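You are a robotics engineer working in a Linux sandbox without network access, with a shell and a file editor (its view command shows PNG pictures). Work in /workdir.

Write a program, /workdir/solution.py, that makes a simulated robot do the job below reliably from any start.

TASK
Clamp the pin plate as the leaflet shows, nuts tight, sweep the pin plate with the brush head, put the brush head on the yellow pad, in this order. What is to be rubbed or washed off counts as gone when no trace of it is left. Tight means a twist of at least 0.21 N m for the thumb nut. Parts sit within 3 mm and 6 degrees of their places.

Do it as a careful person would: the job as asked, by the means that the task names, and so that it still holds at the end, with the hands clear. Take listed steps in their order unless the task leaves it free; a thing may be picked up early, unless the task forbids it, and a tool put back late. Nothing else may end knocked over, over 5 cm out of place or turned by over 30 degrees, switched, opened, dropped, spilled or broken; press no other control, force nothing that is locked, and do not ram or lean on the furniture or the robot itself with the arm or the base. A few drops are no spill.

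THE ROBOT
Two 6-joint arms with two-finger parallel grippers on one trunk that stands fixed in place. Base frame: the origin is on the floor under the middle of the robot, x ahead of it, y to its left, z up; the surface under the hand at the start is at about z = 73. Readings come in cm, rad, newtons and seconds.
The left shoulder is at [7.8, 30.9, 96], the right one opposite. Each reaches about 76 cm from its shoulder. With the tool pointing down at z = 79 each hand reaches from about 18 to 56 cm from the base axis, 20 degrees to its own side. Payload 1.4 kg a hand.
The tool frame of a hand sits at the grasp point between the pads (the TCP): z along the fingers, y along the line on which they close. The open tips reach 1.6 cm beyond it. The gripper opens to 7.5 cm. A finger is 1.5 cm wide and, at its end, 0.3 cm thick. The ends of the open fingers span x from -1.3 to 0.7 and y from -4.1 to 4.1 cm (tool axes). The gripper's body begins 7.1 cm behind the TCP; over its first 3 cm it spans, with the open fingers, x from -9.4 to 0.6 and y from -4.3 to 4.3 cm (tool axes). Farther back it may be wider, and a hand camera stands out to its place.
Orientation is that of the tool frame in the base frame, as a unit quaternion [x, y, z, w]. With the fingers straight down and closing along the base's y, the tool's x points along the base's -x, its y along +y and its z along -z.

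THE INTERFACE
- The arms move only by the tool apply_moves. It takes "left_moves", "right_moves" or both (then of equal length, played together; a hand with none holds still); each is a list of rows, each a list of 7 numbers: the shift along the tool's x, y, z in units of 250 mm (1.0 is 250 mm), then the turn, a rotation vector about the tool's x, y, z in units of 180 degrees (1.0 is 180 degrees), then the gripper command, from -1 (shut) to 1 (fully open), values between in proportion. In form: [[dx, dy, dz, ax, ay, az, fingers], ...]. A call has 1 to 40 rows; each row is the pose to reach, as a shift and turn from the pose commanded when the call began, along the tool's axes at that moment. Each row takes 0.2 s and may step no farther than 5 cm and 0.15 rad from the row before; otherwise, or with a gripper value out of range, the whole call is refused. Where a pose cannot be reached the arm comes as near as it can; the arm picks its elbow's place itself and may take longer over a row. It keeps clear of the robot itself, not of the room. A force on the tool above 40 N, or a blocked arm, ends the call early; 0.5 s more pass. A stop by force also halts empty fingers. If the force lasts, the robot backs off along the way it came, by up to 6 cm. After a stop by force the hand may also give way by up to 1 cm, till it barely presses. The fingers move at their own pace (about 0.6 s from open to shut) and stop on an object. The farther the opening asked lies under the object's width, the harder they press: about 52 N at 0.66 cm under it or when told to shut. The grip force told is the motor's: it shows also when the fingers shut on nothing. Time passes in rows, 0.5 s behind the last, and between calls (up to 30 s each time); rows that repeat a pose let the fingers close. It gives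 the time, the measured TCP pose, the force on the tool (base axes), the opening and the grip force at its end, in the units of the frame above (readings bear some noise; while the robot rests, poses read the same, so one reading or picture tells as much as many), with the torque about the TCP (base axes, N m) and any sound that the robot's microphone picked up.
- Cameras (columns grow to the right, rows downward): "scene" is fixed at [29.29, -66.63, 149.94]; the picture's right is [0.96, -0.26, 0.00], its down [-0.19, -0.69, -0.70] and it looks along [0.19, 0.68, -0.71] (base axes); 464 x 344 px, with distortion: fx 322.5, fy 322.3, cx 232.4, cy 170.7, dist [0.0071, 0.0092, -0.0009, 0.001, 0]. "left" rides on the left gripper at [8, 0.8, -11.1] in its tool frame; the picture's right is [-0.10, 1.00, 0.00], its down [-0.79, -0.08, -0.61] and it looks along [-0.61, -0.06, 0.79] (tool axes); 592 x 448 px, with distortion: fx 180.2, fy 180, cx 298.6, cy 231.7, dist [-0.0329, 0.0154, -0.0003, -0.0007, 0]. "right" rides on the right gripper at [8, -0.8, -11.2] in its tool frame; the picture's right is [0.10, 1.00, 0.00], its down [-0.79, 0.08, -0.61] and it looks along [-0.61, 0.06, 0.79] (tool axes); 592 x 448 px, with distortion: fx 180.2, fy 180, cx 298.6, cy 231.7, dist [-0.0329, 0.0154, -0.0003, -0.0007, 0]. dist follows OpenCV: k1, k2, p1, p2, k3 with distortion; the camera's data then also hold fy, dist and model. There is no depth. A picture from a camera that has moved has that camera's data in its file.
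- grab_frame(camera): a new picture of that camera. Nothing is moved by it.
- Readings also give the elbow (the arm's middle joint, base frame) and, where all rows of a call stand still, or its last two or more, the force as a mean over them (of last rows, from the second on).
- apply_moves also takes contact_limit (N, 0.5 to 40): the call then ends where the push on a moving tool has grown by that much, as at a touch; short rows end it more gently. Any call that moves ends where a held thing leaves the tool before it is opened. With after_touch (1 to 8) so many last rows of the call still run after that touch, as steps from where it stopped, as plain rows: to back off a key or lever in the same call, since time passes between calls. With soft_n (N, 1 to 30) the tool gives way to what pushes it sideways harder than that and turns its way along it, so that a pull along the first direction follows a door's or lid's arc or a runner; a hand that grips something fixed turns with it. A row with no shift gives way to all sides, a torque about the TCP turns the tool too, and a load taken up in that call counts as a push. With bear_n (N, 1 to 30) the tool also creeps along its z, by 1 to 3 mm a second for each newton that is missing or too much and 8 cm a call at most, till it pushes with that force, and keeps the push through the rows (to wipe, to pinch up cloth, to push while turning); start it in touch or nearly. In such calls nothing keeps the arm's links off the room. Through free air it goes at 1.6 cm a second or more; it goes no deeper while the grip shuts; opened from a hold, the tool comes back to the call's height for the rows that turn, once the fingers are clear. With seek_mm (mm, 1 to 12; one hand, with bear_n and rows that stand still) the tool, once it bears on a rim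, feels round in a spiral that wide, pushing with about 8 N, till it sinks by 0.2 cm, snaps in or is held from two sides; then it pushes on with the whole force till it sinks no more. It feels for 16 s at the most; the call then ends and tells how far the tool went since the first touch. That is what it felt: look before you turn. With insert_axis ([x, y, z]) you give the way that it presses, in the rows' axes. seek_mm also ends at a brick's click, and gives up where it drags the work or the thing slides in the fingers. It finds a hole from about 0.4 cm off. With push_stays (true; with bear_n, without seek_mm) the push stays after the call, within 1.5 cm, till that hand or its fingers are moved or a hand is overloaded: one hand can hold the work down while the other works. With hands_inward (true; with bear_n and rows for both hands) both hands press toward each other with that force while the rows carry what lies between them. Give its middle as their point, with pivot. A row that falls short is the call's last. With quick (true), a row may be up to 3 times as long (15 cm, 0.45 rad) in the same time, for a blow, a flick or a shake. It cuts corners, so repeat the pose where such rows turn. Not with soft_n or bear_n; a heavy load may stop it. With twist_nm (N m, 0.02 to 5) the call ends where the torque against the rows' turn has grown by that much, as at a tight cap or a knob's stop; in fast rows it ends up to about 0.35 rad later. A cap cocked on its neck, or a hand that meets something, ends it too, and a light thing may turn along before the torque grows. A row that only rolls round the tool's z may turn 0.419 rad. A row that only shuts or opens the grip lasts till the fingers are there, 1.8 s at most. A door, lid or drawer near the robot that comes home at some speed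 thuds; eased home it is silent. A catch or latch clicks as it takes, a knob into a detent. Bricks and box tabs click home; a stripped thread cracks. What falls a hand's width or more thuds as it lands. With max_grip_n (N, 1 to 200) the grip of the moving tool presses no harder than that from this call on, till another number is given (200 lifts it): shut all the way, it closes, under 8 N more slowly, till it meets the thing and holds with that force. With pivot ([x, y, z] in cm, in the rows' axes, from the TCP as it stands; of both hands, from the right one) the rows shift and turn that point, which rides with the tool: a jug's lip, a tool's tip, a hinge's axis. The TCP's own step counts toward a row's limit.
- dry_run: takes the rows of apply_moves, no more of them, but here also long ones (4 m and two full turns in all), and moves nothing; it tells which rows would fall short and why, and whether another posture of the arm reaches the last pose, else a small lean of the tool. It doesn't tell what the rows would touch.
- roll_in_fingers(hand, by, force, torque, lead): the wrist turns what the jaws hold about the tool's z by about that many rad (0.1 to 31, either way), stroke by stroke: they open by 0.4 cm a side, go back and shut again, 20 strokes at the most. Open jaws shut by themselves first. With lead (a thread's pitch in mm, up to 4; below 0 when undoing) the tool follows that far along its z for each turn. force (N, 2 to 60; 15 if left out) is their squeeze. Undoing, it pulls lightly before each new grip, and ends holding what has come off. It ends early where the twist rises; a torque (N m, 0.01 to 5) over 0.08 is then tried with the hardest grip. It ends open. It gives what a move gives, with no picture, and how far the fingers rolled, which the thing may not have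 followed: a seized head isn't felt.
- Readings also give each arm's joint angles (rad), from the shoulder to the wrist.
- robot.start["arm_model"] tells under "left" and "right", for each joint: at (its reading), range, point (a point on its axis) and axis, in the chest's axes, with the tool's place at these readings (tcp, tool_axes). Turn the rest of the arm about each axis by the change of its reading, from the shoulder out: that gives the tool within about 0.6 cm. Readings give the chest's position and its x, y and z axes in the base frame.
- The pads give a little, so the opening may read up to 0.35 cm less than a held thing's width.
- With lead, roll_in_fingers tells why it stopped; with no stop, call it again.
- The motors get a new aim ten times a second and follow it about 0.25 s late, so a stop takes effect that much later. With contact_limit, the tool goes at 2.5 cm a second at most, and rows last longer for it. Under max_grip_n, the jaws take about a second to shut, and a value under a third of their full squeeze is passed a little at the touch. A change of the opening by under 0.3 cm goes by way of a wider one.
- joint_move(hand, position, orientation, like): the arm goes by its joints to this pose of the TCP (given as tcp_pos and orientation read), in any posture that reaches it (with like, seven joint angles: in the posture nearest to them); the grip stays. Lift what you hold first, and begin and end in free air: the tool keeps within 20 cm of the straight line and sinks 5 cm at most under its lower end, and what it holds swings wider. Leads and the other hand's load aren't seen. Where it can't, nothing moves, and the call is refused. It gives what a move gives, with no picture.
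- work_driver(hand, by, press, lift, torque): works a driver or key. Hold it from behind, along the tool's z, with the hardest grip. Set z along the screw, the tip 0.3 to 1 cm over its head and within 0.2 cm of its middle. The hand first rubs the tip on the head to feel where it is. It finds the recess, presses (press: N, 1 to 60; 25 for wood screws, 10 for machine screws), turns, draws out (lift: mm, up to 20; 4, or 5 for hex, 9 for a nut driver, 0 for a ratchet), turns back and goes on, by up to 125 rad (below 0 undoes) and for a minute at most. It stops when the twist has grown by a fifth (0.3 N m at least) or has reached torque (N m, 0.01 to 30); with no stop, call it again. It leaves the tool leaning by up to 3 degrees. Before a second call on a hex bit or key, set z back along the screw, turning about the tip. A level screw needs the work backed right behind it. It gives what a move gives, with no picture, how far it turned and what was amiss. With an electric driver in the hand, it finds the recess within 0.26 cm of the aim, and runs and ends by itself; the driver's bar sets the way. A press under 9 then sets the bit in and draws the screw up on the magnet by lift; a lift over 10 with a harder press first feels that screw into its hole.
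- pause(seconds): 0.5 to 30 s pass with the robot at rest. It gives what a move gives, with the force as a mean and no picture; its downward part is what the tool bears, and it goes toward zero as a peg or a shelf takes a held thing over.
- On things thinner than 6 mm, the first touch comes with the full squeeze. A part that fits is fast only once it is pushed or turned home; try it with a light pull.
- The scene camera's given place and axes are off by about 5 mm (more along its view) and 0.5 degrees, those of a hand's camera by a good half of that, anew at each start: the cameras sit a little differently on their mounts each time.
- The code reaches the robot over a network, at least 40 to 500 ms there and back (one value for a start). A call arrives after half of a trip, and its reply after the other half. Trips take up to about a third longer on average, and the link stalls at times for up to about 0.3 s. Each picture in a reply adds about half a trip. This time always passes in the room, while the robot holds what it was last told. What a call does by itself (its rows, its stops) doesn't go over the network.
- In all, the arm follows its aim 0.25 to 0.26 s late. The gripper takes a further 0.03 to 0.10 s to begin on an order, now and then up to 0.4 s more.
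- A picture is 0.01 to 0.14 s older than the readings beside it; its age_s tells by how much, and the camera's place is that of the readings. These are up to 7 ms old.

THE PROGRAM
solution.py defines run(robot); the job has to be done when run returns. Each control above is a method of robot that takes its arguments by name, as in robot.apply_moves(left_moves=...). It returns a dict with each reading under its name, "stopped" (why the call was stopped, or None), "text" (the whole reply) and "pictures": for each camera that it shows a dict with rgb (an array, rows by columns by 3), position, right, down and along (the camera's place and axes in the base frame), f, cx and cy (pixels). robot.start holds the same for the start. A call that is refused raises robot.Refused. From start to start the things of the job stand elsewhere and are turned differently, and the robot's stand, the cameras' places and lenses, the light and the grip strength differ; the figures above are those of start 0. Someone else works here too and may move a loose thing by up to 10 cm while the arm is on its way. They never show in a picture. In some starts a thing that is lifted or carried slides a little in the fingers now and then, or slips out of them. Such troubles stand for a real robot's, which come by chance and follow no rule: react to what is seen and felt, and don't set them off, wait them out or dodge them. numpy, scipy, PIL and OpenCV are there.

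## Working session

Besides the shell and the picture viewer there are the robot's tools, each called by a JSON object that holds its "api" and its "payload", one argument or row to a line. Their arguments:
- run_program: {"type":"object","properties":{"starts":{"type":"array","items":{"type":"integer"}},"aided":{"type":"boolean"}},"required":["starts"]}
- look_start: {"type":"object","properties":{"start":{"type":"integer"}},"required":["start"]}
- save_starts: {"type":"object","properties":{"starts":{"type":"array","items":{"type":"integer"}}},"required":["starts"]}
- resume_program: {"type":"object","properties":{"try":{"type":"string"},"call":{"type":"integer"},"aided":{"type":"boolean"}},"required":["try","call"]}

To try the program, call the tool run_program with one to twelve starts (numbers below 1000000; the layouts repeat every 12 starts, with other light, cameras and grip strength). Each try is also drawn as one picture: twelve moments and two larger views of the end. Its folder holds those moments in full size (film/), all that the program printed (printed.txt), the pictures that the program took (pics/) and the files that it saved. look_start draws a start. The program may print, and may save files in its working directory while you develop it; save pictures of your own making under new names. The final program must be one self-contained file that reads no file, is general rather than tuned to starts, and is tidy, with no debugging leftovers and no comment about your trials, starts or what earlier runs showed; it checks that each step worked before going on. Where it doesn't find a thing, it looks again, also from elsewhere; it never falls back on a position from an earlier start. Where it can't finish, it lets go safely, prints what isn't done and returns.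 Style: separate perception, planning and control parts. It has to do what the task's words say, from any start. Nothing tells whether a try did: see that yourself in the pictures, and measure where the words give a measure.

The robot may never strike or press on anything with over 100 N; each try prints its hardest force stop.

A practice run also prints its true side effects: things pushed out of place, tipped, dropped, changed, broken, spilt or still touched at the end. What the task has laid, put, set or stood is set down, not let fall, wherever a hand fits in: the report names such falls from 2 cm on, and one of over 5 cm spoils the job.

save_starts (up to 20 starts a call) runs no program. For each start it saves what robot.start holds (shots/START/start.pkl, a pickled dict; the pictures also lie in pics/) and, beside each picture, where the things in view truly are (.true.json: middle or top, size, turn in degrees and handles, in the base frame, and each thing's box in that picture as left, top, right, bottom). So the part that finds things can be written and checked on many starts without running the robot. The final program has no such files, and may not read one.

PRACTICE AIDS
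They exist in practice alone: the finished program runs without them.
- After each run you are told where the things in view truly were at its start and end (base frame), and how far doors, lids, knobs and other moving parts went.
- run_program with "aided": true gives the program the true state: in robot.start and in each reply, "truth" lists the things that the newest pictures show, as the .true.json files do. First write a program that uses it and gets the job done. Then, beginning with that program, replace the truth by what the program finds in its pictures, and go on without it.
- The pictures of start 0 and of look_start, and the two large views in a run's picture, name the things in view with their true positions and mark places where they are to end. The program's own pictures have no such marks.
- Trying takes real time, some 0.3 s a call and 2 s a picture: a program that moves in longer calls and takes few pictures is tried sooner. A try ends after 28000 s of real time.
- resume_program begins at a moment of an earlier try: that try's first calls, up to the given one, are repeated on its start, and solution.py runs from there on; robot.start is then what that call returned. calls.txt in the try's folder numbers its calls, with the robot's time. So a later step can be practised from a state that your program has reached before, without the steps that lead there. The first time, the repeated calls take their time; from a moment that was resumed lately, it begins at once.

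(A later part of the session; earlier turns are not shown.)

```bash
cd /workdir/dev; cat src/50_scene* src/55_grips*
```

```text
# --------------------------------------------------------------------------------------
# Perception: what is known to be on the bench.
# --------------------------------------------------------------------------------------

def levelled(kind, pose):
    """The pose turned into the nearest one in which the part lies level."""
    axis = pose[:3, 2]
    wanted = np.sign(axis[2]) * UP if abs(axis[2]) > 0.7 else unit(axis * (1, 1, 0))
    pose = nudged(pose, np.r_[0, 0, 0, vector_between(axis, wanted)])
    if not kind.round:
        pose = nudged(pose, np.r_[0, 0, 0, vector_between(pose[:3, 0], pose[:3, 0] * (1, 1, 0))])
    return pose


class Scene:
    """The furnishings, the parts whose places are known, and those that were forgotten as doubtful.

    leniency grows with each search of the whole bench that leaves a part missing.
    """

    def __init__(self):
        self.furnishings, self.parts, self.forgotten, self.leniency = [], [], [], 0.0

    def forget(self, parts):
        self.parts = [part for part in self.parts if part not in parts]
        self.forgotten += parts

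    def doubts(self, kind, pose, within=1.0):
        """How often a part of a kind has been forgotten at a place."""
        return sum(part.kind is kind and length((part.pose - pose)[:3, 3]) < within for part in self.forgotten)

    def loose(self):
        return [part for part in self.parts if not part.fitted]

    def missing(self):
        """How many parts of each kind have no known place."""
        counts = {kind: kind.count - sum(part.kind is kind for part in self.parts) for kind in KINDS}
        return {kind: count for kind, count in counts.items() if count}

    def complete(self, kind):
        return sum(part.fitted and part.kind is kind for part in self.parts) == kind.count

    def solids(self, *without):
        return STUD_SOLIDS + [piece for part in self.parts if part not in without for piece in part.solid]

    def relief(self, *without):
        return FLOOR.covered_with(self.furnishings + self.solids(*without))

    def support(self):
        """What a loose part can lie on."""
        return FLOOR.covered_with([part.solid[0] for part in self.parts if part.fitted and part.kind is PLATE])

    def search(self, views, around=None):
        """Looks for the missing parts in views: everywhere, or within a hand's move around a place."""
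        def handicap(kind, pose, merit):
            doubts = self.doubts(kind, pose)
            return 0.2 * min(doubts, 2) if around is None or doubts < 3 or merit > 1 else np.inf

        region = TABLE.covers(Relief.PLACES) & (Relief.PLACES[..., 0] < 32) & (np.abs(Relief.PLACES[..., 1]) < 60)
        region &= NOTHING.covered_with(self.furnishings).widened(0.6).heights < -1
        if around is not None:
            region &= length(Relief.PLACES - around[:2]) < 16
        search = Search(views, self.support(), FLOOR.covered_with(self.furnishings + STUD_SOLIDS), self.parts, self.leniency)
        for kind, count in self.missing().items():
            for part in search.find(kind, count, region, handicap):
                part.confirmed = self.doubts(kind, part.pose, within=0.4) > 0
                self.parts.append(part)
        if around is None and self.missing():
            self.leniency = min(self.leniency + 0.08, 0.24)

    def close_search(self, part, views):
        """A search in which the hand and the other parts hide what they stand in front of."""
        search = Search(views, self.support(), self.relief(part), leniency=self.leniency)
        foot = place(part.pose, part.kind.rim)[:, 2].min()
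        others = [piece for other in self.parts if other is not part for piece in other.solid if piece[:, 2].max() > foot + 0.3]
        for view, hidden in zip(views, search.hidden):
            distance = length((part.pose[:3, 3] - view.eye)[:2])
            hidden |= view.mask([piece for piece in others if length((piece.mean(0) - view.eye)[:2]) < distance], 1)
        return search

    def refit(self, part, views):
        """Fits a loose part anew to close views. Tells whether it is still about where it was."""
        kind, search = part.kind, self.close_search(part, views)
        guesses = [(levelled(kind, part.pose), True)]
        if length(step_between(guesses[0][0], part.pose)[3:]) > 0.05:
            guesses.append((part.pose, False))
        merit, pose = search.best_of(kind, guesses)
        if kind is PIN and abs(part.pose[2, 2]) < 0.7:
            rival = search.best_of(kind, [(guess @ turn("x", np.pi), level) for guess, level in guesses])
            merit, pose = rival if rival[0] > merit + 0.04 else (merit, pose)
        note("refit", kind.name, f"merit {merit:.2f}", step=step_between(part.pose, pose), pose=pose, kind=kind)  #D
        if not search.accepts(kind, merit, pose):
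            return False
        part.pose = search.right_way_round(kind, pose, trust=0.1) if kind is STRAP else pose
        return True

    def vanished(self, view, around):
        """The loose parts near a place that a view shows to be no longer where they were."""
        gone = []
        for part in self.loose():
            if length(part.pose[:3, 3] - around) < 15 and not part.confirmed:
                search = self.close_search(part, [view])
                if view.shows(place(part.pose, part.kind.rim), search.hidden[0]).mean() > 0.7:
                    rating = search.rating(part.kind, part.pose)
                    if rating < 0.25: note("   low", part.kind.name, f"{rating:.2f}", pose=part.pose, kind=part.kind)  #D
                    if rating < -0.1:
                        gone.append(part)
        return gone

    def shown(self, part, views, faintly=False):
        """Whether views show a part where it is thought to be."""
        kind, pose, search = part.kind, part.pose, self.close_search(part, views)
        sights = search.sights(kind, pose)
        fitted = fit_outline(kind, pose, doubt(0.2, 0.01, 0.01, 0.1), sights, (3, 2, 1.5, 1))
        rating, agreement = search.rating(kind, fitted), outline_agreement(kind, fitted, sights)
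        note("sits", kind.name, f"rating {rating:.2f} agreement {agreement:.2f}", step=step_between(pose, fitted), pose=pose, kind=kind)  #D
        clear = rating + agreement > 0.1 if faintly else rating > 0 and agreement > 0.3
        return bool(clear and length(fitted[:3, 3] - pose[:3, 3]) < 0.3)


def height_on_stud(goal, view):
    """How far above its seat a view shows a round part on its stud."""
    heights = np.arange(-0.2, goal.depth, 0.05)
    return max(heights[outline_scores(view, goal.kind, goal.pose, heights[:, None] * UP).argmax()], 0.0)


def outline_scores(view, kind, pose, offsets):
    """How much speaks for a part's outline in a view, for each of some shifts of its pose."""
    points, normals = silhouette(view, kind.solid(pose), 1.0)
    points = points + offsets[:, None]
    pixels = view.project(points)
    evidence = functools.reduce(np.maximum, [view.colours.evidence(tint) for tint in kind.filling])
    inside, outside = (view.sample(view.image, pixels + side * normals) for side in (-1.0, 1.0))
    contrast = np.minimum(length((inside - outside) / (inside + outside + 20)) / 0.2, 1)
    ending = view.sample(evidence, pixels - 1.5 * normals) - view.sample(evidence, pixels + 1.5 * normals)
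    return ((contrast - 0.5 + 0.3 * ending) * view.shows(points, view.covered)).sum(1)


def fit_in_hand(kind, hold, views):
    """Where a part lies in the fingers of the first view's hand, given where it was thought to.

    It may have slid between the pads, and a long part may have swung too. The hand's own camera
    cannot tell a slide along its line of sight: that is left to a second view, if there is one.
    """
    tool = views[0].tool
    sight = unit((hold[:3, 3] - place(inverse(tool), views[0].eye)) * (1, 0, 1))
    axes = tool[:3, :3] @ np.array([np.cross((0, 1, 0), sight), (0, 1, 0), sight]).T
    spread = np.diag(np.square((0.1, 0.03, 0.04, 0.003, 0.003 if kind.round else 0.05, 0.003)))
    spread = np.kron(np.eye(2), axes) @ spread @ np.kron(np.eye(2), axes).T
    steps = np.arange(-8, 9) * 0.1

    def merits(pose, across):
        slides, step = corners(across, [0], steps) @ axes.T, step_between(tool @ hold, pose)
        unlikely = np.log1p(length(step[:3] + slides) ** 2 / 0.15 ** 2) + 3 * np.log1p(length(step[3:]) ** 2 / 0.04 ** 2)
        own, *others = [outline_scores(view, kind, pose, slides).reshape(len(across), -1) for view in views]
        return own.max(1).repeat(len(steps)) + np.ravel(sum(others)) - 2.0 * unlikely, slides

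    guesses = []
    for swing in np.radians([0] if kind.round else np.arange(-36, 37, 6)):
        pose = tool @ shift(*PINCH) @ turn("y", swing) @ shift(*-PINCH) @ hold
        scores, slides = merits(pose, steps)
        guesses.append((scores.max(), shift(*slides[scores.argmax()]) @ pose))
    sights = [(view, view.covered) for view in views]
    guesses = [tool @ hold] + [pose for _, pose in sorted(guesses, key=first, reverse=True)[:3]]
    fits = [fit_outline(kind, guess, spread, sights) for guess in guesses]
    pose = max(fits, key=lambda pose: merits(pose, [0])[0][len(steps) // 2])
    note("  in hand", len(views), [float(round(outline_agreement(kind, pose, [sight]), 2)) for sight in sights], step=step_between(hold, inverse(tool) @ pose), pose=pose, kind=kind)  #D
    return inverse(tool) @ pose


def end_for_end(kind, pose, view):
    """Whether a view from the side shows a part clearly the other way round than its pose says."""
    if abs(unit(view.eye - pose[:3, 3]) @ pose[:3, 2]) > 0.45:
        return False
    sights = [(view, view.covered)]
    fits = [fit_outline(kind, guess, doubt(0.1, 0.1, 0.03, 0.03), sights) for guess in (pose, pose @ turn("x", np.pi))]
    return outline_agreement(kind, fits[1], sights) > outline_agreement(kind, fits[0], sights) + 0.1


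PLATE_FACE = np.stack(np.meshgrid(np.arange(-2.5, 2.51, 0.1), np.arange(-5.2, 5.21, 0.1), [PLATE_TOP]), -1)[:, :, 0]


def plate_shades(view):
    """The log brightness of the clamped plate's top between its pins; not a number where it is hidden."""
    light = np.log(view.sample(view.image, view.project(PLATE_FACE)).mean(-1) + 12)
    shades = cv2.GaussianBlur(cv2.morphologyEx(light, cv2.MORPH_OPEN, np.ones((7, 7), np.uint8)), (0, 0), 3)
    return np.where(view.shows(PLATE_FACE, view.covered), shades, np.nan)


def unevenness(shades):
    """How far the lightest place stands out."""
    return np.nanmax(shades) - np.nanmedian(shades)
# --------------------------------------------------------------------------------------
# Planning: ways to hold a part, and what it costs to use them at a place.
# --------------------------------------------------------------------------------------

PINCH = np.array([0.0, 0.0, 0.95])
PAD_EDGES = ConvexHull([(-0.59, 1.57), (0.59, 1.57), (0.33, -0.6), (-2.3, -0.6)]).equations
JAW_PLAY = 1.1
LEAST_SLACK = 0.05


def surface_points(piece, spacing):
    """Points all over a piece that is given by eight corners."""
    cube = piece.reshape(2, 2, 2, 3)
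    counts = [int(np.ceil(length(np.diff(cube, axis=axis)).max() / spacing)) + 1 for axis in range(3)]
    weights = [np.linspace((1, 0), (0, 1), count) for count in counts]
    outer = np.ones(counts, bool)
    outer[1:-1, 1:-1, 1:-1] = False
    return np.einsum("ia,jb,kc,abcd->ijkd", *weights, cube)[outer]


@functools.cache
def hand_points(opening):
    """Points on the fingertips, on the rest of the fingers, and on the hand's body."""
    fingers = finger_pieces(opening)
    return [np.vstack([surface_points(piece, spacing) for piece in pieces])
            for pieces, spacing in ((fingers[::2], 0.4), (fingers[1::2], 0.8), (HAND_BODY, 1.6))]


@dataclass
class Handle:
    """Two opposite faces of a part. The jaws shut along the y of any of the frames.

    half gives a face's half sizes in x and z, and full the count of its points that makes a sure hold.
    The pads may be shifted along x by the offsets, and pitched about y by the pitches.
    """
    frames: np.ndarray
    width: float
    half: tuple
    offsets: tuple
    full: int
    price: float = 0.0
    pitches: tuple = tuple(range(-180, 180, 5))


def handles_of(kind):
    piece = kind.pieces[kind.handle]
    middle, half = shift(*piece.mean(0)), np.ptp(piece, axis=0) / 2
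    sides = turn("z", [0, np.pi])
    if kind is BRUSH:
        shoulders = np.concatenate([shift(x, 0, -2.125) @ turn("x", np.pi / 2) @ sides for x in (-2.3, 2.3)])
        return [Handle(middle @ turn("z", np.arange(12) * np.pi / 6), kind.width, (0.0, half[2]), (0,), 36),
                Handle(shoulders, 4.75, (0.8, 1.42), (0,), 300)]
    if not kind.round:
        return [Handle(sides, kind.width, half[::2], (-0.6, 0, 0.6) if kind is PLATE else (-2.4, -1.2, 0, 1.2, 2.4), 300)]
    ends = Handle(turn("x", np.pi / 2) @ sides, 2 * kind.half[2], (0.0, 0.2), (-0.3, 0, 0.3), 8, 3.0, (-5, 0, 5))
    return [Handle(middle[None], kind.width, (0.0, half[2]), (-0.45, -0.33, -0.18, 0, 0.18, 0.33, 0.45), 26), ends]


def pad_contact(tool, face):
    """How many points of a part's face lie well within the pads."""
    within = -(place(inverse(tool), face)[:, ::2] @ PAD_EDGES[:, :2].T + PAD_EDGES[:, 2]).max(1)
    return np.clip(within / 0.25, 0, 1).sum()


def keeps_off(kind, tool, width):
    """Whether the hand touches a part nowhere but with its pads."""
    points = place(tool, np.vstack(hand_points(width + 0.3))[::3])
    points = points[(np.abs(points) < kind.half).all(1)]
    return not (len(points) and kind.contains(points).any())


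def grips_on(kind, handle):
    """Tool poses in a part's frame that hold it by a handle, with their costs and the width."""
    half_long, half_high = handle.half
    heights = np.linspace(-1, 1, 13 if kind is STRAP else 11 if kind.round else 7) * (half_high + 0.3)
    offset, height, pitch = corners(handle.offsets, heights, np.radians(handle.pitches)).T
    tools = shift(offset, 0, height) @ tool_turn(0, pitch) @ shift(*-PINCH)
    face = corners(np.linspace(-half_long, half_long, int(half_long / 0.08) + 1), [0], np.arange(0.025 - half_high, half_high, 0.05))
    contact = np.array([pad_contact(tool, face) for tool in tools])
    contact = np.minimum(contact / min(contact.max(), handle.full), 1)
    firm = contact > (0.18 if kind is STRAP else 0.3)
    costs = handle.price + 4 * (1 - contact) + np.abs(offset) * (0.25 if kind is STRAP else 1.0) + 0.3 * np.abs(height) * (kind is BRUSH)
    tools = (handle.frames[:, None] @ tools[firm]).reshape(-1, 4, 4)
    usable = [kind.round or keeps_off(kind, tool, handle.width) for tool in tools]
    return tools[usable], np.tile(costs[firm], len(handle.frames))[usable], np.full(sum(usable), handle.width)


@functools.cache
def grips_for(kind):
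    return [np.concatenate(column) for column in zip(*[grips_on(kind, handle) for handle in handles_of(kind)])]


def symmetries(kind):
    """The turns that leave a part as it was."""
    turns = turn("z", np.arange(24) * np.pi / 12 if kind.round else [0] if kind is STRAP else [0, np.pi])
    return np.concatenate([turns, turn("x", np.pi) @ turns]) if kind.reversible else turns


def reach_costs(model, tools, rise, fitting=False):
    """What it costs an arm to take up tool poses and to move straight up from them.

    A stretched arm is unsteady, which matters most for fitting a part.
    """
    gap = model.trunk_gap(tools)
    costs = np.where(gap > 0, np.maximum(1 - gap / 2.5, 0), np.inf)
    for pose, extent in model.shunned:
        apart = (length(tools[:, :3, 3] - pose[:3, 3]) / extent) ** 2 + (3 - (tools * pose)[:, :3, :3].sum((1, 2))) / 0.35 ** 2
        costs += 6 * np.exp(-apart)
    for height in (0.0, rise):
        joints = model.joints_at(shift(z=height) @ tools, rounds=0)
        slack, stretch = slack_of(joints), np.maximum(1 - (joints[:, 2] - JOINT_LOW[2]) / 0.3, 0)
        strain = 1.2 * np.maximum(1 - slack / 0.3, 0) ** 2 + (18 if fitting else 2) * stretch ** 2 + 0.08 * joints[:, 5] ** 2
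        costs += np.where(slack > LEAST_SLACK, strain, np.inf)
    return costs


def crowding_costs(tools, obstacles, width, opening):
    """What it costs to have the hand, shut to a width or open, at tool poses among obstacles."""
    tips, shanks, body = hand_points(opening)
    tips = np.vstack([tips, hand_points(width)[0]])
    tests = [(body, 1.0, 0.3, np.inf), (tips, 0.125, 0.02, np.inf), (shanks, 0.375, 0.15, np.inf), (tips, 0.125, 0.1, 1.0),
             (tips, 0.25, 0.2, 1.5), (tips, 0.5, 0.2, 1.0), (tips, 0.875, 0.3, 0.5),
             (shanks, 0.875, 0.6, 1.0), (body, 1.5, 1.0, 1.0)]
    costs = np.zeros(len(tools))
    for points, margin, headroom, price in tests:
        live = np.flatnonzero(np.isfinite(costs))
        costs[live[obstacles.widened(margin).gap(tools[live], points) < headroom]] += price
    return costs


class Site:
    """A place where a part rests, with the cost of holding it there for each arm and grip.

    depth is how far the part slides straight down into the place, and sway how far it is moved to
    either side along y there. The hand comes straight down, and then goes along its fingers by
    run_up. The costs leave out what stands around until check has been called for a grip.
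    """

    def __init__(self, kind, pose, depth, obstacles, models, price=0.0, sway=0.0, run_up=0.0):
        self.kind, self.pose, self.depth, self.obstacles = kind, pose, depth, obstacles
        self.sway, self.run_up = sway, run_up
        self.poses = pose @ symmetries(kind)
        self.grips, grip_costs, self.widths = grips_for(kind)
        self.checked = np.zeros(len(self.grips), bool)

        downward = -self.grips[:, :3, 2] @ self.poses[:, 2, :3].T
        grip, posed = np.nonzero(downward > 0.45)
        clear = FLOOR.gap(self.poses[posed] @ self.grips[grip], np.vstack(hand_pieces(kind.width + JAW_PLAY))) > 0.02
        self.grip, self.posed = grip[clear], posed[clear]
        tools = self.poses[self.posed] @ self.grips[self.grip]
        self.options = price + grip_costs[self.grip] / 2 + 3 * (1 + tools[:, 2, 2]) + 0.6 * sway * tools[:, 0, 1] ** 2
        self.options = self.options + [np.max([reach_costs(model, way, depth + 1.5, depth > 1) for way in self.extremes(tools)], 0)
                                       for model in models]
        self.sum_up()

    def extremes(self, tools):
        """The ends of the ways that the hand goes here."""
        return [shift(y=y) @ tools @ shift(z=-back) for y in {-self.sway, 0.0, self.sway} for back in {0.0, self.run_up}]

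    def sum_up(self):
        live = np.isfinite(self.options).any(0)
        self.options, self.grip, self.posed = self.options[:, live], self.grip[live], self.posed[live]
        self.costs = np.full((len(self.options), len(self.grips)), np.inf, np.float32)
        for costs, options in zip(self.costs, self.options):
            np.minimum.at(costs, self.grip, options)

    def check(self, grips):
        fresh = np.isin(self.grip, grips) & ~self.checked[self.grip]
        self.checked[grips] = True
        if fresh.any():
            itself = NOTHING.covered_with(self.kind.solid(self.pose)).widened(0.25)
            for width in np.unique(self.widths):
                rows = np.flatnonzero(fresh & (self.widths[self.grip] == width))
                tools = self.poses[self.posed[rows]] @ self.grips[self.grip[rows]]
                free = itself.gap(tools @ shift(z=-self.run_up), np.vstack(hand_points(width + JAW_PLAY))) > 0.1
                for back in np.arange(self.run_up, 0, -0.7):
                    backed = self.grips[self.grip[rows]] @ shift(z=-back)
                    free &= np.array([keeps_off(self.kind, grip, width + 0.4) for grip in backed], bool)
                crowding = [crowding_costs(way, self.obstacles, width, width + JAW_PLAY) for way in self.extremes(tools)]
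                self.options[:, rows] += np.where(free, np.max(crowding, 0), np.inf)
            self.sum_up()

    def only(self, arm, grip):
        """The same site for a part that is already held."""
        site = copy.copy(self)
        site.options = np.where((np.arange(len(self.options)) == arm)[:, None] & (self.grip == grip), self.options, np.inf)
        site.sum_up()
        return site

    def charge(self, costs):
        """Adds a cost for each arm and grip."""
        self.options += costs[:, self.grip]
        self.sum_up()

    def best_pose(self, arm, grip):
        """Which of the part's equal poses suits a grip best."""
        return self.poses[self.posed[np.where(self.grip == grip, self.options[arm], np.inf).argmin()]]
```

```bash
cd /workdir/dev; cat src/60_plan* src/62_watch*
```

```text
# --------------------------------------------------------------------------------------
# Planning: from where a part lies to where it belongs, and ways through the air.
# --------------------------------------------------------------------------------------

REGRASP_COST = 9.0
HEADROOM = 2.0
SWEEP_REACH = 5.0
ROLL_STEP = 0.13
NUT_LEVEL, THREAD_LENGTH, THREAD_PITCH = 4.65, 0.78, 0.125


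@dataclass(eq=False)
class Goal:
    """Where a part belongs. It slides down by depth into the place, and is let go at drop above it.

    then lists the goals that it goes on to. part is the one seen to be there, and felt tells that
    one was felt to go in.
    """
    kind: Kind
    pose: np.ndarray
    depth: float = 0.0
    drop: float = 0.0
    sway: float = 0.0
    then: list = field(default_factory=list)
    part: Part = None
    felt: bool = False

    def takes(self, pose):
        """Whether a part at a pose is in this place."""
        steps = [step_between(self.pose, pose @ symmetry) for symmetry in symmetries(self.kind)]
        return any(length(step[:3]) < 0.25 and length(step[3:5]) < 0.06 and (self.kind.round or abs(step[5]) < 0.06) for step in steps)


def on_stud(kind, stud, level, drop=0.0):
    pose = shift(*stud, BASE_TOP + level + kind.half[2]) @ turn("z", np.sign(stud[1]) * np.pi / 2)
    if kind is STRAP:
        pose = pose @ shift(-STRAP_STUD_HOLE[0])
    return Goal(kind, pose, STUD_TOP - BASE_TOP - level, drop)


def leaflet_steps():
    """The goals of each step of the leaflet."""
    def pegs(kind, holes):
        return [Goal(kind, seated(kind, hole), STEM) for hole in holes]

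    return [pegs(BUTTON, BUTTON_HOLES), pegs(PIN, PIN_HOLES), pegs(STOP, STOP_HOLES), pegs(POST, HEEL_HOLES),
            [on_stud(SLEEVE, stud, 0.0) for stud in STUDS],
            [Goal(PLATE, shift(z=PLATE_TOP - PLATE.half[2]) @ turn("z", np.pi / 2), 1.5)],
            [on_stud(STRAP, stud, 2.95) for stud in STUDS],
            [on_stud(WASHER, stud, 4.15, drop=0.5) for stud in STUDS],
            [on_stud(NUT, stud, NUT_LEVEL + THREAD_LENGTH) for stud in STUDS]]


def pad_goals():
    return [Goal(BRUSH, shift(*PAD.centre, PAD.top + BRUSH.half[2]) @ turn("z", heading)) for heading in np.radians((90, 75, 105, 0))]


def sweeping_goal():
    return Goal(BRUSH, shift(z=PLATE_TOP + BRUSH.half[2]), sway=SWEEP_REACH, then=pad_goals())


@dataclass
class Move:
    """One pick and place. goal is None where the part is only put down to be taken anew."""
    cost: float
    part: Part
    arm: int
    choice: int
    grip: np.ndarray
    width: float
    run_up: float
    start: np.ndarray
    end: np.ndarray
    target: Site
    goal: Goal = None


@dataclass
class Shove:
    """A push with the shut fingers: where their tips start, the tool poses, and where the part will end."""
    cost: float
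    part: Part
    arm: int
    start: np.ndarray
    tools: np.ndarray
    end: np.ndarray


def cheapest_chain(source, stops, targets):
    """The cheapest sites from a source to a target, by way of two stops at most, with their cost."""
    def links(these, those):
        costs = np.array([site.costs.ravel() for site in those])
        usable = [np.isfinite(site.costs.ravel()) for site in these]
        return np.array([(site.costs.ravel()[use] + costs[:, use]).min(1, initial=np.inf) for site, use in zip(these, usable)])

    direct = links([source], targets)[0]
    best = (direct.min(), [source, targets[direct.argmin()]])
    if stops:
        there, onward = links([source], stops)[0] + REGRASP_COST, links(stops, targets)
        ends, onward = onward.argmin(1), onward.min(1)
        k = (there + onward).argmin()
        best = min(best, (there[k] + onward[k], [source, stops[k], targets[ends[k]]]), key=first)
        if best[0] > there.min() + REGRASP_COST + onward.min():
            near, far = np.flatnonzero(np.isfinite(there)), np.flatnonzero(np.isfinite(onward))
            totals = there[near, None] + links([stops[j] for j in far], [stops[i] for i in near]).T + onward[far]
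            i, j = np.unravel_index(totals.argmin(), totals.shape)
            chain = [source, stops[near[i]], stops[far[j]], targets[ends[far[j]]]]
            best = min(best, (totals[i, j] + REGRASP_COST, chain), key=first)
    return best


def first_move(part, source, stops, targets):
    """The first move of the cheapest chain whose grips are all clear of what stands around."""
    while targets:
        cost, chain = cheapest_chain(source, stops, targets)
        if not np.isfinite(cost):
            break
        settled = True
        for start, end in zip(chain, chain[1:]):
            order = np.argsort((start.costs + end.costs).min(0))
            if not (start.checked & end.checked)[order[0]]:
                settled = False
                start.check(order[:120])
                end.check(order[:120])
        if settled:
            target = chain[1]
            arm, grip = np.unravel_index((source.costs + target.costs).argmin(), source.costs.shape)
            return Move(cost, part, arm, grip, source.grips[grip], source.widths[grip], source.run_up,
                        source.best_pose(arm, grip), target.best_pose(arm, grip), target)
    return None


def lying_at(pose, kind):
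    """The pose brought down onto the floor."""
    return shift(z=-FLOOR.widened(-0.25).gap(pose, kind.rim)) @ pose


def free_poses(kind, turned_part, obstacles, level, room):
    """Poses of a turned part on a level surface with room around it, spread out from the table's front edge on."""
    rim = place(turned_part, kind.rim)
    footprint = rim * (1, 1, 0) + room * unit(rim * (1, 1, 0))
    spots = corners(np.arange(-15.0, 11, 1.5), np.arange(-39.0, 40, 1.5), [level - rim[:, 2].min()])
    for share in np.arange(1, 0, -0.8 / length(footprint).max()):
        under = spots[:, None] + share * footprint
        spots = spots[(obstacles.at(under).min(1) > level - 0.05) & (obstacles.widened(0.5).at(under).max(1) < level + 0.05)]
    poses = []
    while len(spots) and len(poses) < 10:
        poses.append(shift(*spots[0]) @ turned_part)
        spots = spots[length(spots - spots[0]) > 8.5]
    return poses


def stopping_sites(kind, obstacles, models):
    """Places where a part can be put down in order to take it in another way."""
    holes = POST_RACK_HOLES if kind is POST else RACK_HOLES if kind in SOCKETS else []
    sites = [Site(kind, seated(kind, hole), STEM, obstacles, models, price=1.0)
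             for hole in holes if obstacles.widened(1.5).at(hole) < RACK_TOP + 0.05]
    rests = [] if kind in SOCKETS else [np.eye(4)]
    rests += [] if kind in (PLATE, STRAP, WASHER) else [resting_turns(kind)[1]]
    for rest in rests:
        upright = rest[2, 2] > 0.5
        for heading in turn("z", np.arange(1 if upright and kind.round else 12) * np.pi / 6):
            poses = free_poses(kind, heading @ rest, obstacles, MAT_TOP, 0.7 if upright else 1.0)
            if kind in (BUTTON, PIN):
                poses += free_poses(kind, heading @ rest, obstacles, BASE_TOP, 1.0)[:3]
            sites += [Site(kind, pose, 0.0, obstacles, models, price=0.0 if upright else 1.0) for pose in poses]
    return sites


def resting_depth(kind, pose):
    """How far a part has to be drawn up to come free of a hole or a stud."""
    if length(pose[:2, 3] - STUDS).min() < 1:
        return max(STUD_TOP - pose[2, 3] + kind.half[2], 0.0)
    return float(np.clip(-FLOOR.gap(pose, kind.rim), 0, STEM))


def pushes(kind, pose):
    """Ways to push a part: its motions, the point where the fingertips meet it, the direction, and its last pose."""
    axis, middle = 2 if kind.round else 0, pose[:3, 3]
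    lying, on_edge = abs(pose[2, axis]) < 0.7, kind in (STRAP, PLATE) and abs(pose[2, 1]) > 0.8
    along = unit(pose[:3, axis] * (1, 1, 0))
    rim = place(pose, kind.rim) - middle
    foot = middle + rim[:, 2].min() * UP

    def after(motion):
        final = motion @ pose
        flat = shift(*final[:3, 3]) @ turn("z", np.arctan2(final[1, 0], final[0, 0]))
        return lying_at(flat if kind in (STRAP, PLATE) and not on_edge else final, kind)

    squarely = list(place(turn("z", np.arange(4) * np.pi / 2), along)) if lying else []
    for push in squarely + list(ring(1.0, 0.0, 12)):
        behind = foot - ((rim @ -push).max() + 0.4) * push
        for distance in (2.0, 4.0, 7.0, 11.0):
            motions = shift(*np.outer(push, np.linspace(0, distance, 12)))
            yield motions, behind, push, after(motions[-1])
        if on_edge and abs(push @ along) < 0.4:
            motions = shift(*np.outer(push, np.linspace(0, kind.width + 0.5, 12)))
            toppled = shift(*middle + (kind.half[1] + kind.half[2]) * push) @ turn("z", np.arctan2(along[1], along[0]))
            if kind.reversible or pose[:3, 2] @ push < 0:
                yield motions, behind + (kind.width - 0.9) * UP, push, lying_at(toppled, kind)
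    for end, side, angle in corners((-1, 1), (-1, 1), np.radians((25, 40, 55, 70, 85, 100))) if lying else ():
        push, pivot = side * np.cross(UP, along), shift(*middle - 0.45 * end * kind.half[axis] * along)
        motions = pivot @ turn("z", end * side * np.linspace(0, angle, 12)) @ inverse(pivot)
        yield motions, foot + end * (kind.half[axis] - 0.9) * along - ((rim @ -push).max() + 0.4) * push, push, after(motions[-1])


class Planner:
    """Finds the next thing to do toward getting a part to a goal. It avoids pushing twice from one place."""

    def __init__(self, scene, models):
        self.scene, self.models, self.pushed_from = scene, models, []

    def next_action(self, parts, goals):
        """A move or a shove. A part that could not be taken at its place time and again is pushed elsewhere first."""
        def cheapest(plan, among):
            return min(filter(None, map(plan, among)), key=lambda action: action.cost, default=None)

        stubborn = [part for part in parts if self.scene.doubts(part.kind, part.pose) % 4 == 3]
        others = [part for part in parts if part not in stubborn]
        action = cheapest(lambda part: self.move(part, goals, regrasp=False), others)
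        if action and action.cost < REGRASP_COST + 3:
            return action
        move = functools.partial(self.move, goals=goals)
        action = cheapest(move, others) or cheapest(self.clearing, parts) or cheapest(self.shove, parts) or cheapest(move, stubborn)
        if isinstance(action, Shove):
            self.pushed_from.append(action.start)
        return action

    def source(self, part, obstacles):
        """The site at which a part lies. One that leans and can be taken in no other way is taken from aslant."""
        kind, depth = part.kind, resting_depth(part.kind, part.pose)
        site = Site(kind, part.pose, depth, obstacles, self.models)
        if length(step_between(levelled(kind, part.pose), part.pose)[3:]) > 0.2 and not first_move(part, site, [], [site]):
            return Site(kind, part.pose, depth, obstacles, self.models, price=1.0, run_up=2 * kind.half[1] + 0.5)
        return site

    def target(self, goal, obstacles):
        """The site of a goal. Grips with which the part cannot go on from there cost more."""
        site = Site(goal.kind, shift(z=goal.drop) @ goal.pose, goal.depth - goal.drop, obstacles, self.models, sway=goal.sway)
        if goal.then:
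            site.charge(np.min([self.target(later, obstacles).costs for later in goal.then], 0, initial=REGRASP_COST))
        return site

    def move(self, part, goals, regrasp=True, source=None):
        obstacles = self.scene.relief(part)
        targets = {self.target(goal, obstacles): goal for goal in goals}
        stops = stopping_sites(part.kind, obstacles, self.models) if regrasp else []
        move = first_move(part, source or self.source(part, obstacles), stops, list(targets))
        if move:
            move.goal = targets.get(move.target)
        return move

    def onward(self, move, goals):
        """The next move for a part that is still held at the end of a move."""
        return self.move(move.part, goals, source=move.target.only(move.arm, move.choice))

    def unloading(self, model, part, hold):
        """Poses on free places of the mat at which a held part can be let go, the best first."""
        kind, obstacles = part.kind, self.scene.relief(part)
        rests = [levelled(kind, part.pose), part.pose]
        if kind in SOCKETS and abs(part.pose[2, 2]) > 0.7:
            jaws = (part.pose @ inverse(hold))[:3, 1]
            rests += [levelled(kind, nudged(part.pose, np.r_[0, 0, 0, sign * jaws * np.pi / 2])) for sign in (-1, 1)]
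        turns = turn("z", np.arange(12) * np.pi / 6)[:, None] @ shift(*-part.pose[:3, 3]) @ np.array(rests)
        poses = np.reshape([pose for turned_part in turns.reshape(-1, 4, 4)
                            for pose in free_poses(kind, turned_part, obstacles, MAT_TOP, 2.5 if kind.round else 0.7)], (-1, 4, 4))
        tools = poses @ inverse(hold)
        costs = (reach_costs(model, tools, 3.0) + crowding_costs(shift(z=0.4) @ tools, obstacles, kind.width, kind.width + JAW_PLAY)
                 + 0.03 * length(poses[:, :3, 3] - part.pose[:3, 3]) + 3 * poses[:, 2, 3] - 8 * poses[:, 2, 2] * (kind in SOCKETS))
        return poses[np.argsort(costs)[:np.isfinite(costs).sum()]]

    def holding_cost(self, part, obstacles):
        source = self.source(part, obstacles)
        move = first_move(part, source, [], [source])
        return move.cost / 2 if move else np.inf

    def clearing(self, part):
        """A move that takes away a loose part which keeps the hand from this one."""
        if np.isfinite(self.holding_cost(part, self.scene.relief(part))):
            return None
        for other in sorted(self.scene.loose(), key=lambda other: length(other.pose[:3, 3] - part.pose[:3, 3]))[1:6]:
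            if np.isfinite(self.holding_cost(part, self.scene.relief(part, other))):
                obstacles = self.scene.relief(other)
                sites = [site for site in stopping_sites(other.kind, obstacles, self.models)
                         if length(site.pose[:3, 3] - part.pose[:3, 3]) > 20]
                move = first_move(other, self.source(other, obstacles), [], sites)
                if move:
                    return move
        return None

    def shove(self, part):
        """A push that slides, turns or topples a part to where the hand can take it."""
        kind, obstacles, shoves = part.kind, self.scene.relief(part), []
        if resting_depth(kind, part.pose) > 0.9:
            return None
        top, walls = place(part.pose, kind.rim)[:, 2].max(), obstacles.widened(-0.25)
        for motions, touch, push, final in pushes(kind, part.pose):
            swept = place(motions @ part.pose, kind.rim)
            tips = np.vstack([touch - np.outer([0.8, 0.4], push), place(motions, touch)])
            tips[:, 2] = np.maximum(obstacles.widened(0.75).at(tips), tips[:, 2]) + 0.3
            blocked = (walls.at(swept) > np.maximum(swept[..., 2] + 0.3, walls.at(swept[0]).max() + 0.1)).any()
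            if blocked or tips[1:, 2].max() > top - 0.15 or final[0, 3] < min(part.pose[0, 3], -14):
                continue
            room = sum(obstacles.widened(margin).at(final[:3, 3]) < final[2, 3] for margin in (2.0, 3.0, 4.0, 5.0))
            aslant = abs(np.sin(2 * np.arccos(push @ unit(part.pose[:3, 2 * kind.round] * (1, 1, 0)) * 0.9999)))
            cost = (min(2 * self.holding_cost(Part(kind, final), obstacles), 40 - 3 * room + 0.5 * final[0, 3])
                    + 0.3 * length(tips[-1] - tips[0]) + 5 * aslant + 2 * max(part.pose[2, 3] - final[2, 3] - 1, 0)
                    + 8 * sum(length(tips[0] - start) < 0.7 for start in self.pushed_from))
            for arm, model in enumerate(self.models):
                if cost < min([shove.cost for shove in shoves], default=np.inf):
                    strain, tools = fingertip_way(model, tips, obstacles, self.scene.relief())
                    shoves += [Shove(cost + strain, part, arm, tips[0], tools, final)] * bool(np.isfinite(strain))
        return min(shoves, key=lambda shove: shove.cost, default=None)


def fingertip_way(model, tips, obstacles, at_start):
    """The cheapest tool poses that lead the tips of the shut fingers through points, with their cost."""
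    outward = tips[0] - model.shoulder()
    swing, lean, roll = np.radians(corners((-40, -20, 0, 20, 40), (0, 15, 25, 35, 45), (-90, -60, -30, 0, 30, 60, 90))).T
    turns = tool_turn(np.arctan2(outward[1], outward[0]) + swing, lean) @ turn("z", roll)
    fingertips = place(turns, np.vstack(finger_pieces(0.0)[::2]))
    lowest = place(turns, (0, 0, FINGERTIP)) * (1, 1, 0) + fingertips[..., 2].min(1)[:, None] * UP
    tools = shift(*(tips - lowest[:, None]).transpose(2, 0, 1)) @ turns[:, None]
    costs = reach_costs(model, tools.reshape(-1, 4, 4), 2.0).reshape(tools.shape[:2]).max(1) + 2 * lean + 0.3 * np.abs(roll)
    costs[at_start.gap(tools[:, 0], np.vstack(hand_points(0.0))) < 0.1] = np.inf
    for k in np.flatnonzero(np.isfinite(costs)):
        costs[k] += crowding_costs(tools[k, ::2], obstacles, 0.0, 0.0).max()
    return costs.min(), tools[costs.argmin()]


def turned_about(centre, angles):
    """The motions that turn clockwise about the vertical through a point."""
    return shift(*centre) @ turn("z", -np.asarray(angles)) @ shift(*-centre)


def turning_stroke(model, centre):
    """The longest row of tool poses within easy reach that turn a nut. The tool leans no more than it must."""
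    strokes = []
    for lean in np.radians((0, 5, 10, 15)):
        start = shift(*centre + 0.25 * UP) @ tool_turn(0, lean) @ shift(*-PINCH)
        tools = turned_about(centre, np.arange(0, 4 * np.pi, ROLL_STEP)) @ start
        joints = model.joints_at(shift(z=1.0) @ tools)
        stops = np.flatnonzero(np.r_[True, (slack_of(joints) < LEAST_SLACK) | (joints[:, 2] < 0.7), True])
        longest = np.diff(stops).argmax()
        strokes.append((np.diff(stops).max() - 50 * lean, tools[stops[longest]:stops[longest + 1] - 1]))
    return max(strokes, key=first)[1]


def route(model, start, end, points, obstacles):
    """Joint angles along a way that leaves and enters two tool poses upright and keeps above the obstacles."""
    def column(pose, height):
        return model.joints_near(shift(z=np.linspace(0, height, int(height / 0.5) + 2)) @ pose)

    ends = model.joints_near(np.array([start, end]))
    count = int(np.abs(ends[1] - ends[0]).max() / 0.02) + 3
    direct = model.frames(np.linspace(*ends, count))[6]
    inward = unit((model.shoulder() - direct[:, :3, 3]) * (1, 1, 0)) * np.sin(np.linspace(0, np.pi, count))[:, None]
    apart = np.maximum(np.abs(np.arange(count) - np.arange(count)[:, None]) - 5, 0)
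    ways = []
    for pull in (0, 4, -4, 8, -8, 14, 20):
        lift = np.zeros(count)
        for _ in range(5):
            joints = model.joints_near(shift(*(pull * inward + lift[:, None] * UP).T) @ direct)
            tools = model.frames(joints)[6]
            lack = HEADROOM - obstacles.widened(1.5).gap(tools, points)
            if lack.max() < 0.3:
                break
            lift = np.clip((lift + np.maximum(lack, 0) - 0.3 * apart).max(1), 0, 20)
        faults = max(lack.max() - 0.3, 0) + max(-model.trunk_gap(tools).min(), 0)
        ways.append((lift.max() + 0.6 * abs(pull) + 10 * faults, lack.max(), lift, joints))
        if min(ways, key=first)[0] < 0.6 * abs(pull) + 6:
            break
    _, lack, lift, joints = min(ways, key=first)
    if lack > HEADROOM - 0.5:
        return None
    return [column(direct[0], lift[0]), joints, column(direct[-1], lift[-1])[::-1]]


# --------------------------------------------------------------------------------------
# Planning: where a hand's camera can watch the work from.
# --------------------------------------------------------------------------------------

# Balls that cover an arm: shares of the way along its links, and places in the tool frame with radii.
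LINK_BALLS = np.array([np.interp(np.arange(0, 3.01, 0.25), range(4), corner) for corner in np.eye(4)]).T
HAND_BALLS = np.array([(-4.4, 0, -15, 4.8), (8, 0, -12, 4), (3, 0, -12.5, 2.8), (-0.5, 2.2, 0, 2.6), (-0.5, -2.2, 0, 2.6),
                       *[(x, y, -8, 4) for x in (-7, -2) for y in (-2.5, 2.5)], (-2.5, 2.5, -4, 3.8), (-2.5, -2.5, -4, 3.8)])
BALL_RADII = np.r_[np.full(len(LINK_BALLS), 5.5), HAND_BALLS[:, 3]]
ARM_ROOM = 4.5


def arm_balls(model, joints):
    frames = model.frames(joints)
    links = LINK_BALLS @ np.stack([frame[..., :3, 3] for frame in frames[1:5]], -2)
    return np.concatenate([links, place(frames[6], HAND_BALLS[:, :3])], -2)


def arm_gaps(model, joints, balls):
    """How far an arm stays from the other one's balls, at each set of joint angles."""
    return (length(arm_balls(model, joints)[:, :, None] - balls) - BALL_RADII[:, None] - BALL_RADII).min((1, 2))


def watching_poses(model, lens, spot, blind, obstacles):
    """Tool poses from which a camera sees a spot from the side, with how well it sees along the blind direction."""
    distance, bearing, height, swing, lean = corners((17, 21, 25, 30), np.radians(np.arange(0, 360, 15)), (3, 6, 10, 14),
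                                                     np.radians((-40, -20, 0, 20, 40)), np.radians((10, 25, 40, 55))).T
    eyes = spot + np.c_[distance * np.cos(bearing), distance * np.sin(bearing), height]
    turns = tool_turn(bearing + np.pi + swing, lean)
    tools = shift(*(eyes - place(turns, model.mount()[:3, 3])).T) @ turns
    tools = tools[(slack_of(model.joints_at(tools, rounds=0)) > 0.15) & (model.trunk_gap(tools) > 1)]
    tools = tools[obstacles.widened(1.5).gap(tools, np.vstack(hand_points(FULL_OPENING))[::5]) > HEADROOM]
    local = place(inverse(tools @ model.mount()), np.array([spot, spot + blind]))
    pixels, moved = np.moveaxis(local[..., :2] / local[..., 2:] * lens.focal + lens.centre, 1, 0)
    inside = ((pixels > 45) & (pixels < lens.size - 45)).all(1)
    free = lens.sample(cv2.dilate(lens.covered, np.ones((41, 41), np.uint8)), pixels, cv2.INTER_NEAREST) == 0
    return tools[inside & free], length(moved - pixels)[inside & free]


def watching_way(model, start, lens, part, hand, blind, balls, obstacles):
    """A way for the free hand to where it best sees a held part past the hand's pieces, or None."""
    tools, sharpness = watching_poses(model, lens, part.pose[:3, 3], blind, obstacles)
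    roomy = arm_gaps(model, model.joints_at(tools, rounds=0), balls) > ARM_ROOM + 0.5
    view, ranked = copy.copy(lens), []
    for tool in tools[roomy][np.argsort(-sharpness[roomy])[:600:3]]:
        view.pose = tool @ model.mount()
        points, normals = silhouette(view, part.solid, 1.0)
        seen = view.shows(points, lens.covered | view.mask(hand, 1))
        ranked.append((np.sum((view.gradients(points[seen], normals[seen]) @ blind) ** 2), tool))
    for _, tool in sorted(ranked, key=first, reverse=True)[:12]:
        legs = route(model, start, tool, np.vstack(hand_points(FULL_OPENING)), obstacles)
        if legs and arm_gaps(model, np.vstack(legs), balls).min() > ARM_ROOM:
            return legs
    return None


def inspecting_pose(model, lens, hold, pose):
    """Where to hold the brush head, near a pose, so that the same hand's camera has the plate in plain view."""
    view = copy.copy(lens)
    view.pose = model.mount()
    covered = lens.covered | view.mask(BRUSH.solid(hold), 14)
    x, y, z, swing = corners(np.arange(-12, 7, 3), np.arange(-15, 16, 3), (5, 8), (-0.4, 0, 0.4)).T
    poses = shift(x, y, z) @ turn("z", swing) @ pose
    merits = -0.05 * reach_costs(model, poses @ inverse(hold), 2.0) - 0.05 * np.abs(swing)
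    for k in np.flatnonzero(np.isfinite(merits)):
        view.pose = poses[k] @ inverse(hold) @ model.mount()
        toward = view.eye - PLATE_TOP * UP
        merits[k] += view.shows(PLATE_FACE[::8, ::5], covered).mean() * min(unit(toward)[2], 0.9) - 0.01 * length(toward)
    return poses[merits.argmax()]
```

```bash
cd /workdir/dev; cat src/70_arm*; cat e0.py
```

```text
# --------------------------------------------------------------------------------------
# Control: one arm, moved in bench coordinates.
# --------------------------------------------------------------------------------------

GRIP_FORCE = 50
FRICTION_LAG = np.array([0.15, 0.15, 0.2, 0.01, 0.01, 0.01])


class Setback(Exception):
    """A step did not go as planned."""


def grip_for(opening):
    return 2 * min(opening / FULL_OPENING, 1) - 1


def paced(side, joints, stride):
    """Readings along a dense row of joint angles, spaced so that the arm starts and stops gently."""
    poses = joint_frames(side, joints)[6]
    steps = inverse(poses[:-1]) @ poses[1:]
    rows = np.max([length(steps[:, :3, 3]) / stride, length(vector_of(steps)) / 0.13, np.abs(np.diff(joints, axis=0)).max(1) / 0.13], 0)
    reached = np.r_[0, np.cumsum(rows)]
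    speeds = np.convolve(np.ones(int(reached[-1]) + 1), (1, 2, 2, 1) if reached[-1] > 0.3 else (1,))
    marks = np.cumsum(speeds) / speeds.sum() * reached[-1]
    return list(joint_frames(side, np.transpose([np.interp(marks, reached, angles) for angles in joints.T]))[6])


def nearest_on(way, pose):
    """The pose on a way through poses that is most like the given one."""
    poses = [way[0]] + [step for pair in zip(way, way[1:]) for step in straight_path(*pair, 0.05, 0.01)]
    return min(poses, key=lambda step: length(step_between(step, pose) * (1, 1, 1, 5, 5, 5)))


class Arm:
    """Moves a hand to true places on the bench, and takes pictures with its camera.

    command is what the motors would read if the hand came to rest under the last order.
    held is the part in the fingers, and hold its pose in the tool frame. idle_twists are
    the twists that the wrist has shown while it turned a free nut.
    """

    def __init__(self, robot, side, bench):
        self.robot, self.side = robot, side
        self.model = ArmModel(side, bench)
        self.take(robot.start)
        self.command, self.grip = self.reading, 1.0
        self.held, self.hold = None, None
        self.parked, self.idle_twists = False, [0.05]

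    def take(self, reply):
        side = self.side
        self.reply = reply
        self.reading = make_pose(reply[side + "_tcp_pos"], Rotation.from_quat(reply[side + "_orientation"]).as_matrix())
        self.opening = reply[side + "_opening"]

    @property
    def tool(self):
        return self.model.tool(self.reading)

    @property
    def held_pose(self):
        return self.tool @ self.hold

    @property
    def twist(self):
        """The torque (N m) against a clockwise turn about the vertical."""
        return self.reply[self.side + "_moment"][2]

    @property
    def empty(self):
        """Whether the shut fingers have nothing between them."""
        return self.opening < 0.15

    def sight(self):
        """The direction in which the hand's camera sees the held part, within the plane of the pads."""
        return self.tool[:3, :3] @ unit((self.hold - self.model.mount())[:3, 3] * (1, 0, 1))

    def holding_at(self, pose):
        """The tool pose that puts the held part at a pose."""
        return pose @ inverse(self.hold)

    def carry(self, part, hold=None):
        self.held, self.hold = part, hold
        self.model.load = part.kind.mass if part else 0.0

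    def points(self, opening=None):
        """Points on the hand and on what it holds, in the tool frame."""
        hand = hand_points(round(self.opening if opening is None else opening, 1))
        return np.vstack(hand + ([place(self.hold, self.held.kind.rim)] if self.held else []))

    def send(self, readings, **options):
        """Plays rows given as readings to reach. Tells whether all of them ran."""
        for start in range(0, len(readings), 40):
            way = np.array([self.command, *readings[start:start + 40]])
            steps = inverse(self.command) @ way[1:]
            rows = np.c_[steps[:, :3, 3] / 25, vector_of(steps) / np.pi, np.full(len(steps), self.grip)]
            try:
                self.take(self.robot.apply_moves(**{self.side + "_moves": rows.tolist()}, **options))
            except self.robot.Refused as refusal:
                raise Setback(f"a move was refused: {refusal}") from refusal
            if self.reply["stopped"]:
                self.command = nearest_on(way, self.reading)
                self.drop_lag()
                return False
            self.command = way[-1]
            if "out of reach" in self.reply["text"]:
                shortfall = length(step_between(self.command, self.reading) * (1, 1, 1, 10, 10, 10))
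                note("!short %.1f" % shortfall, [l[-90:] for l in self.reply["text"].split("\n") if "out of reach" in l])  #D
                self.drop_lag()
                if shortfall > 1.5:
                    return False
        return True

    def drop_lag(self):
        """Takes into the next moves as much of the hand's lag as the joints' friction cannot explain."""
        lag = step_between(self.command, self.reading)
        self.command = nudged(self.command, lag - np.clip(lag, -FRICTION_LAG, FRICTION_LAG))

    def rows_through(self, readings, stride, swing=0.14):
        rows = [self.command]
        for reading in readings:
            rows += straight_path(rows[-1], reading, stride, swing)
        return rows[1:]

    def move(self, *tools, stride=1.0, **options):
        """Goes along straight lines through true tool poses."""
        return self.send(self.rows_through(self.model.reading_for(np.array(tools)), stride), **options)

    def travel(self, end, obstacles, opening=None):
        """Goes to a tool pose by a way that keeps clear of the obstacles."""
        points = self.points() if opening is None else np.vstack([self.points(), self.points(opening)])
        legs = route(self.model, self.tool, end, points, obstacles)
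        try:
            if legs is None:
                raise Setback(f"the {self.side} hand has no free way")
            self.follow(legs, opening)
        except Setback:
            self.model.shunned.append((end, 8.0))
            raise

    def follow(self, legs, opening=None):
        """Goes along the legs of a route. The fingers change their opening only after the first leg has lifted them."""
        def go(readings):
            if not self.send(self.rows_through(readings, 4.0)):
                self.move(shift(z=3) @ self.tool, contact_limit=15)
                raise Setback(f"the {self.side} hand was stopped on its way")

        self.parked = False
        up, across, down = (paced(self.side, joints, stride) for joints, stride in zip(legs, (2.5, 4.0, 2.5)))
        if opening is not None and grip_for(opening) != self.grip:
            go(up)
            up, self.grip = up[-1:], grip_for(opening)
        go(up + across + down + down[-1:])
        self.drop_lag()

    def settle(self, tool, point, tolerance, away=UP, **options):
        """Comes to a tool pose from one side till a point of the tool frame is on its mark. Tells whether it got there."""
        for _ in range(4):
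            before, there = self.model.reading_for(np.array([shift(*away) @ tool, tool]))
            if not self.send(self.rows_through([before], 1.2) + straight_path(before, there, 0.35, 1.0), **options):
                return False
            miss = place(self.tool, point) - place(tool, point)
            note("   settle", miss=miss * 10)  #D
            self.command = shift(*0.7 * (self.reading - self.command)[:3, 3]) @ self.command
            if length(miss * (1, 1, 0.6)) < tolerance:
                break
        return length(miss) < 0.5

    def wait(self):
        self.take(self.robot.pause(seconds=0.8))

    def shut(self, force=GRIP_FORCE):
        self.grip = -1.0
        self.send([self.command], max_grip_n=force)

    def open(self, opening):
        self.grip = grip_for(opening)
        self.send([self.command] * 2)

    def pieces(self):
        """The hand as convex pieces on the bench."""
        return [place(self.tool, piece) for piece in hand_pieces(self.opening)]

    def register(self, picture, parts=(), other_hand=()):
        """The view of a picture taken at the present reading."""
        view = View(picture)
        if self.model.calibrations < 5 and not self.held:
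            self.model.calibrate(view, self.opening)
        view.pose = self.model.mount()
        view.covered = view.mask(finger_pieces(self.opening, FINGER_OUTLINE) + finger_pieces(self.opening)[1::2] + HAND_BODY[:2], 1)
        clutter = STUD_SOLIDS + [piece for part in parts for piece in part.solid] + list(other_hand)
        view.placed = self.model.register(view, self.reading, clutter)
        view.tool = view.pose @ inverse(self.model.mount())
        view.covered |= view.mask(other_hand, 1)
        view.backdrop = [part for part in parts if part.fitted]
        keep(self, view, picture, other_hand)  #D
        return view

    def picture(self):
        """A picture from the hand's camera, once the soft arm has stopped swinging."""
        picture = self.robot.grab_frame(camera=self.side)["pictures"][self.side]
        for _ in range(5):
            time.sleep(0.3)
            before, picture = picture, self.robot.grab_frame(camera=self.side)["pictures"][self.side]
            CTX.setdefault("shifts", []).append((CTX["calls"], _, picture_shift(before, picture)))  #D
            if picture_shift(before, picture) < 0.6:
                break
        return picture

    def look(self, parts=(), other_hand=()):
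        """A view from the hand's camera. One in which the bench is not recognised is taken again."""
        for _ in range(3):
            view = self.register(self.picture(), parts, other_hand)
            if view.placed:
                break
        return view


def first_bench_pose(start):
    views = [View(start["pictures"]["scene"])]
    for side in SIDES:
        view = View(start["pictures"][side], CAMERA_MOUNT[side])
        view.covered = view.mask(hand_pieces(start[side + "_opening"])[:6], 6)
        view.pose = View(start["pictures"][side]).pose
        views.append(view)
    return locate_bench(views)
```

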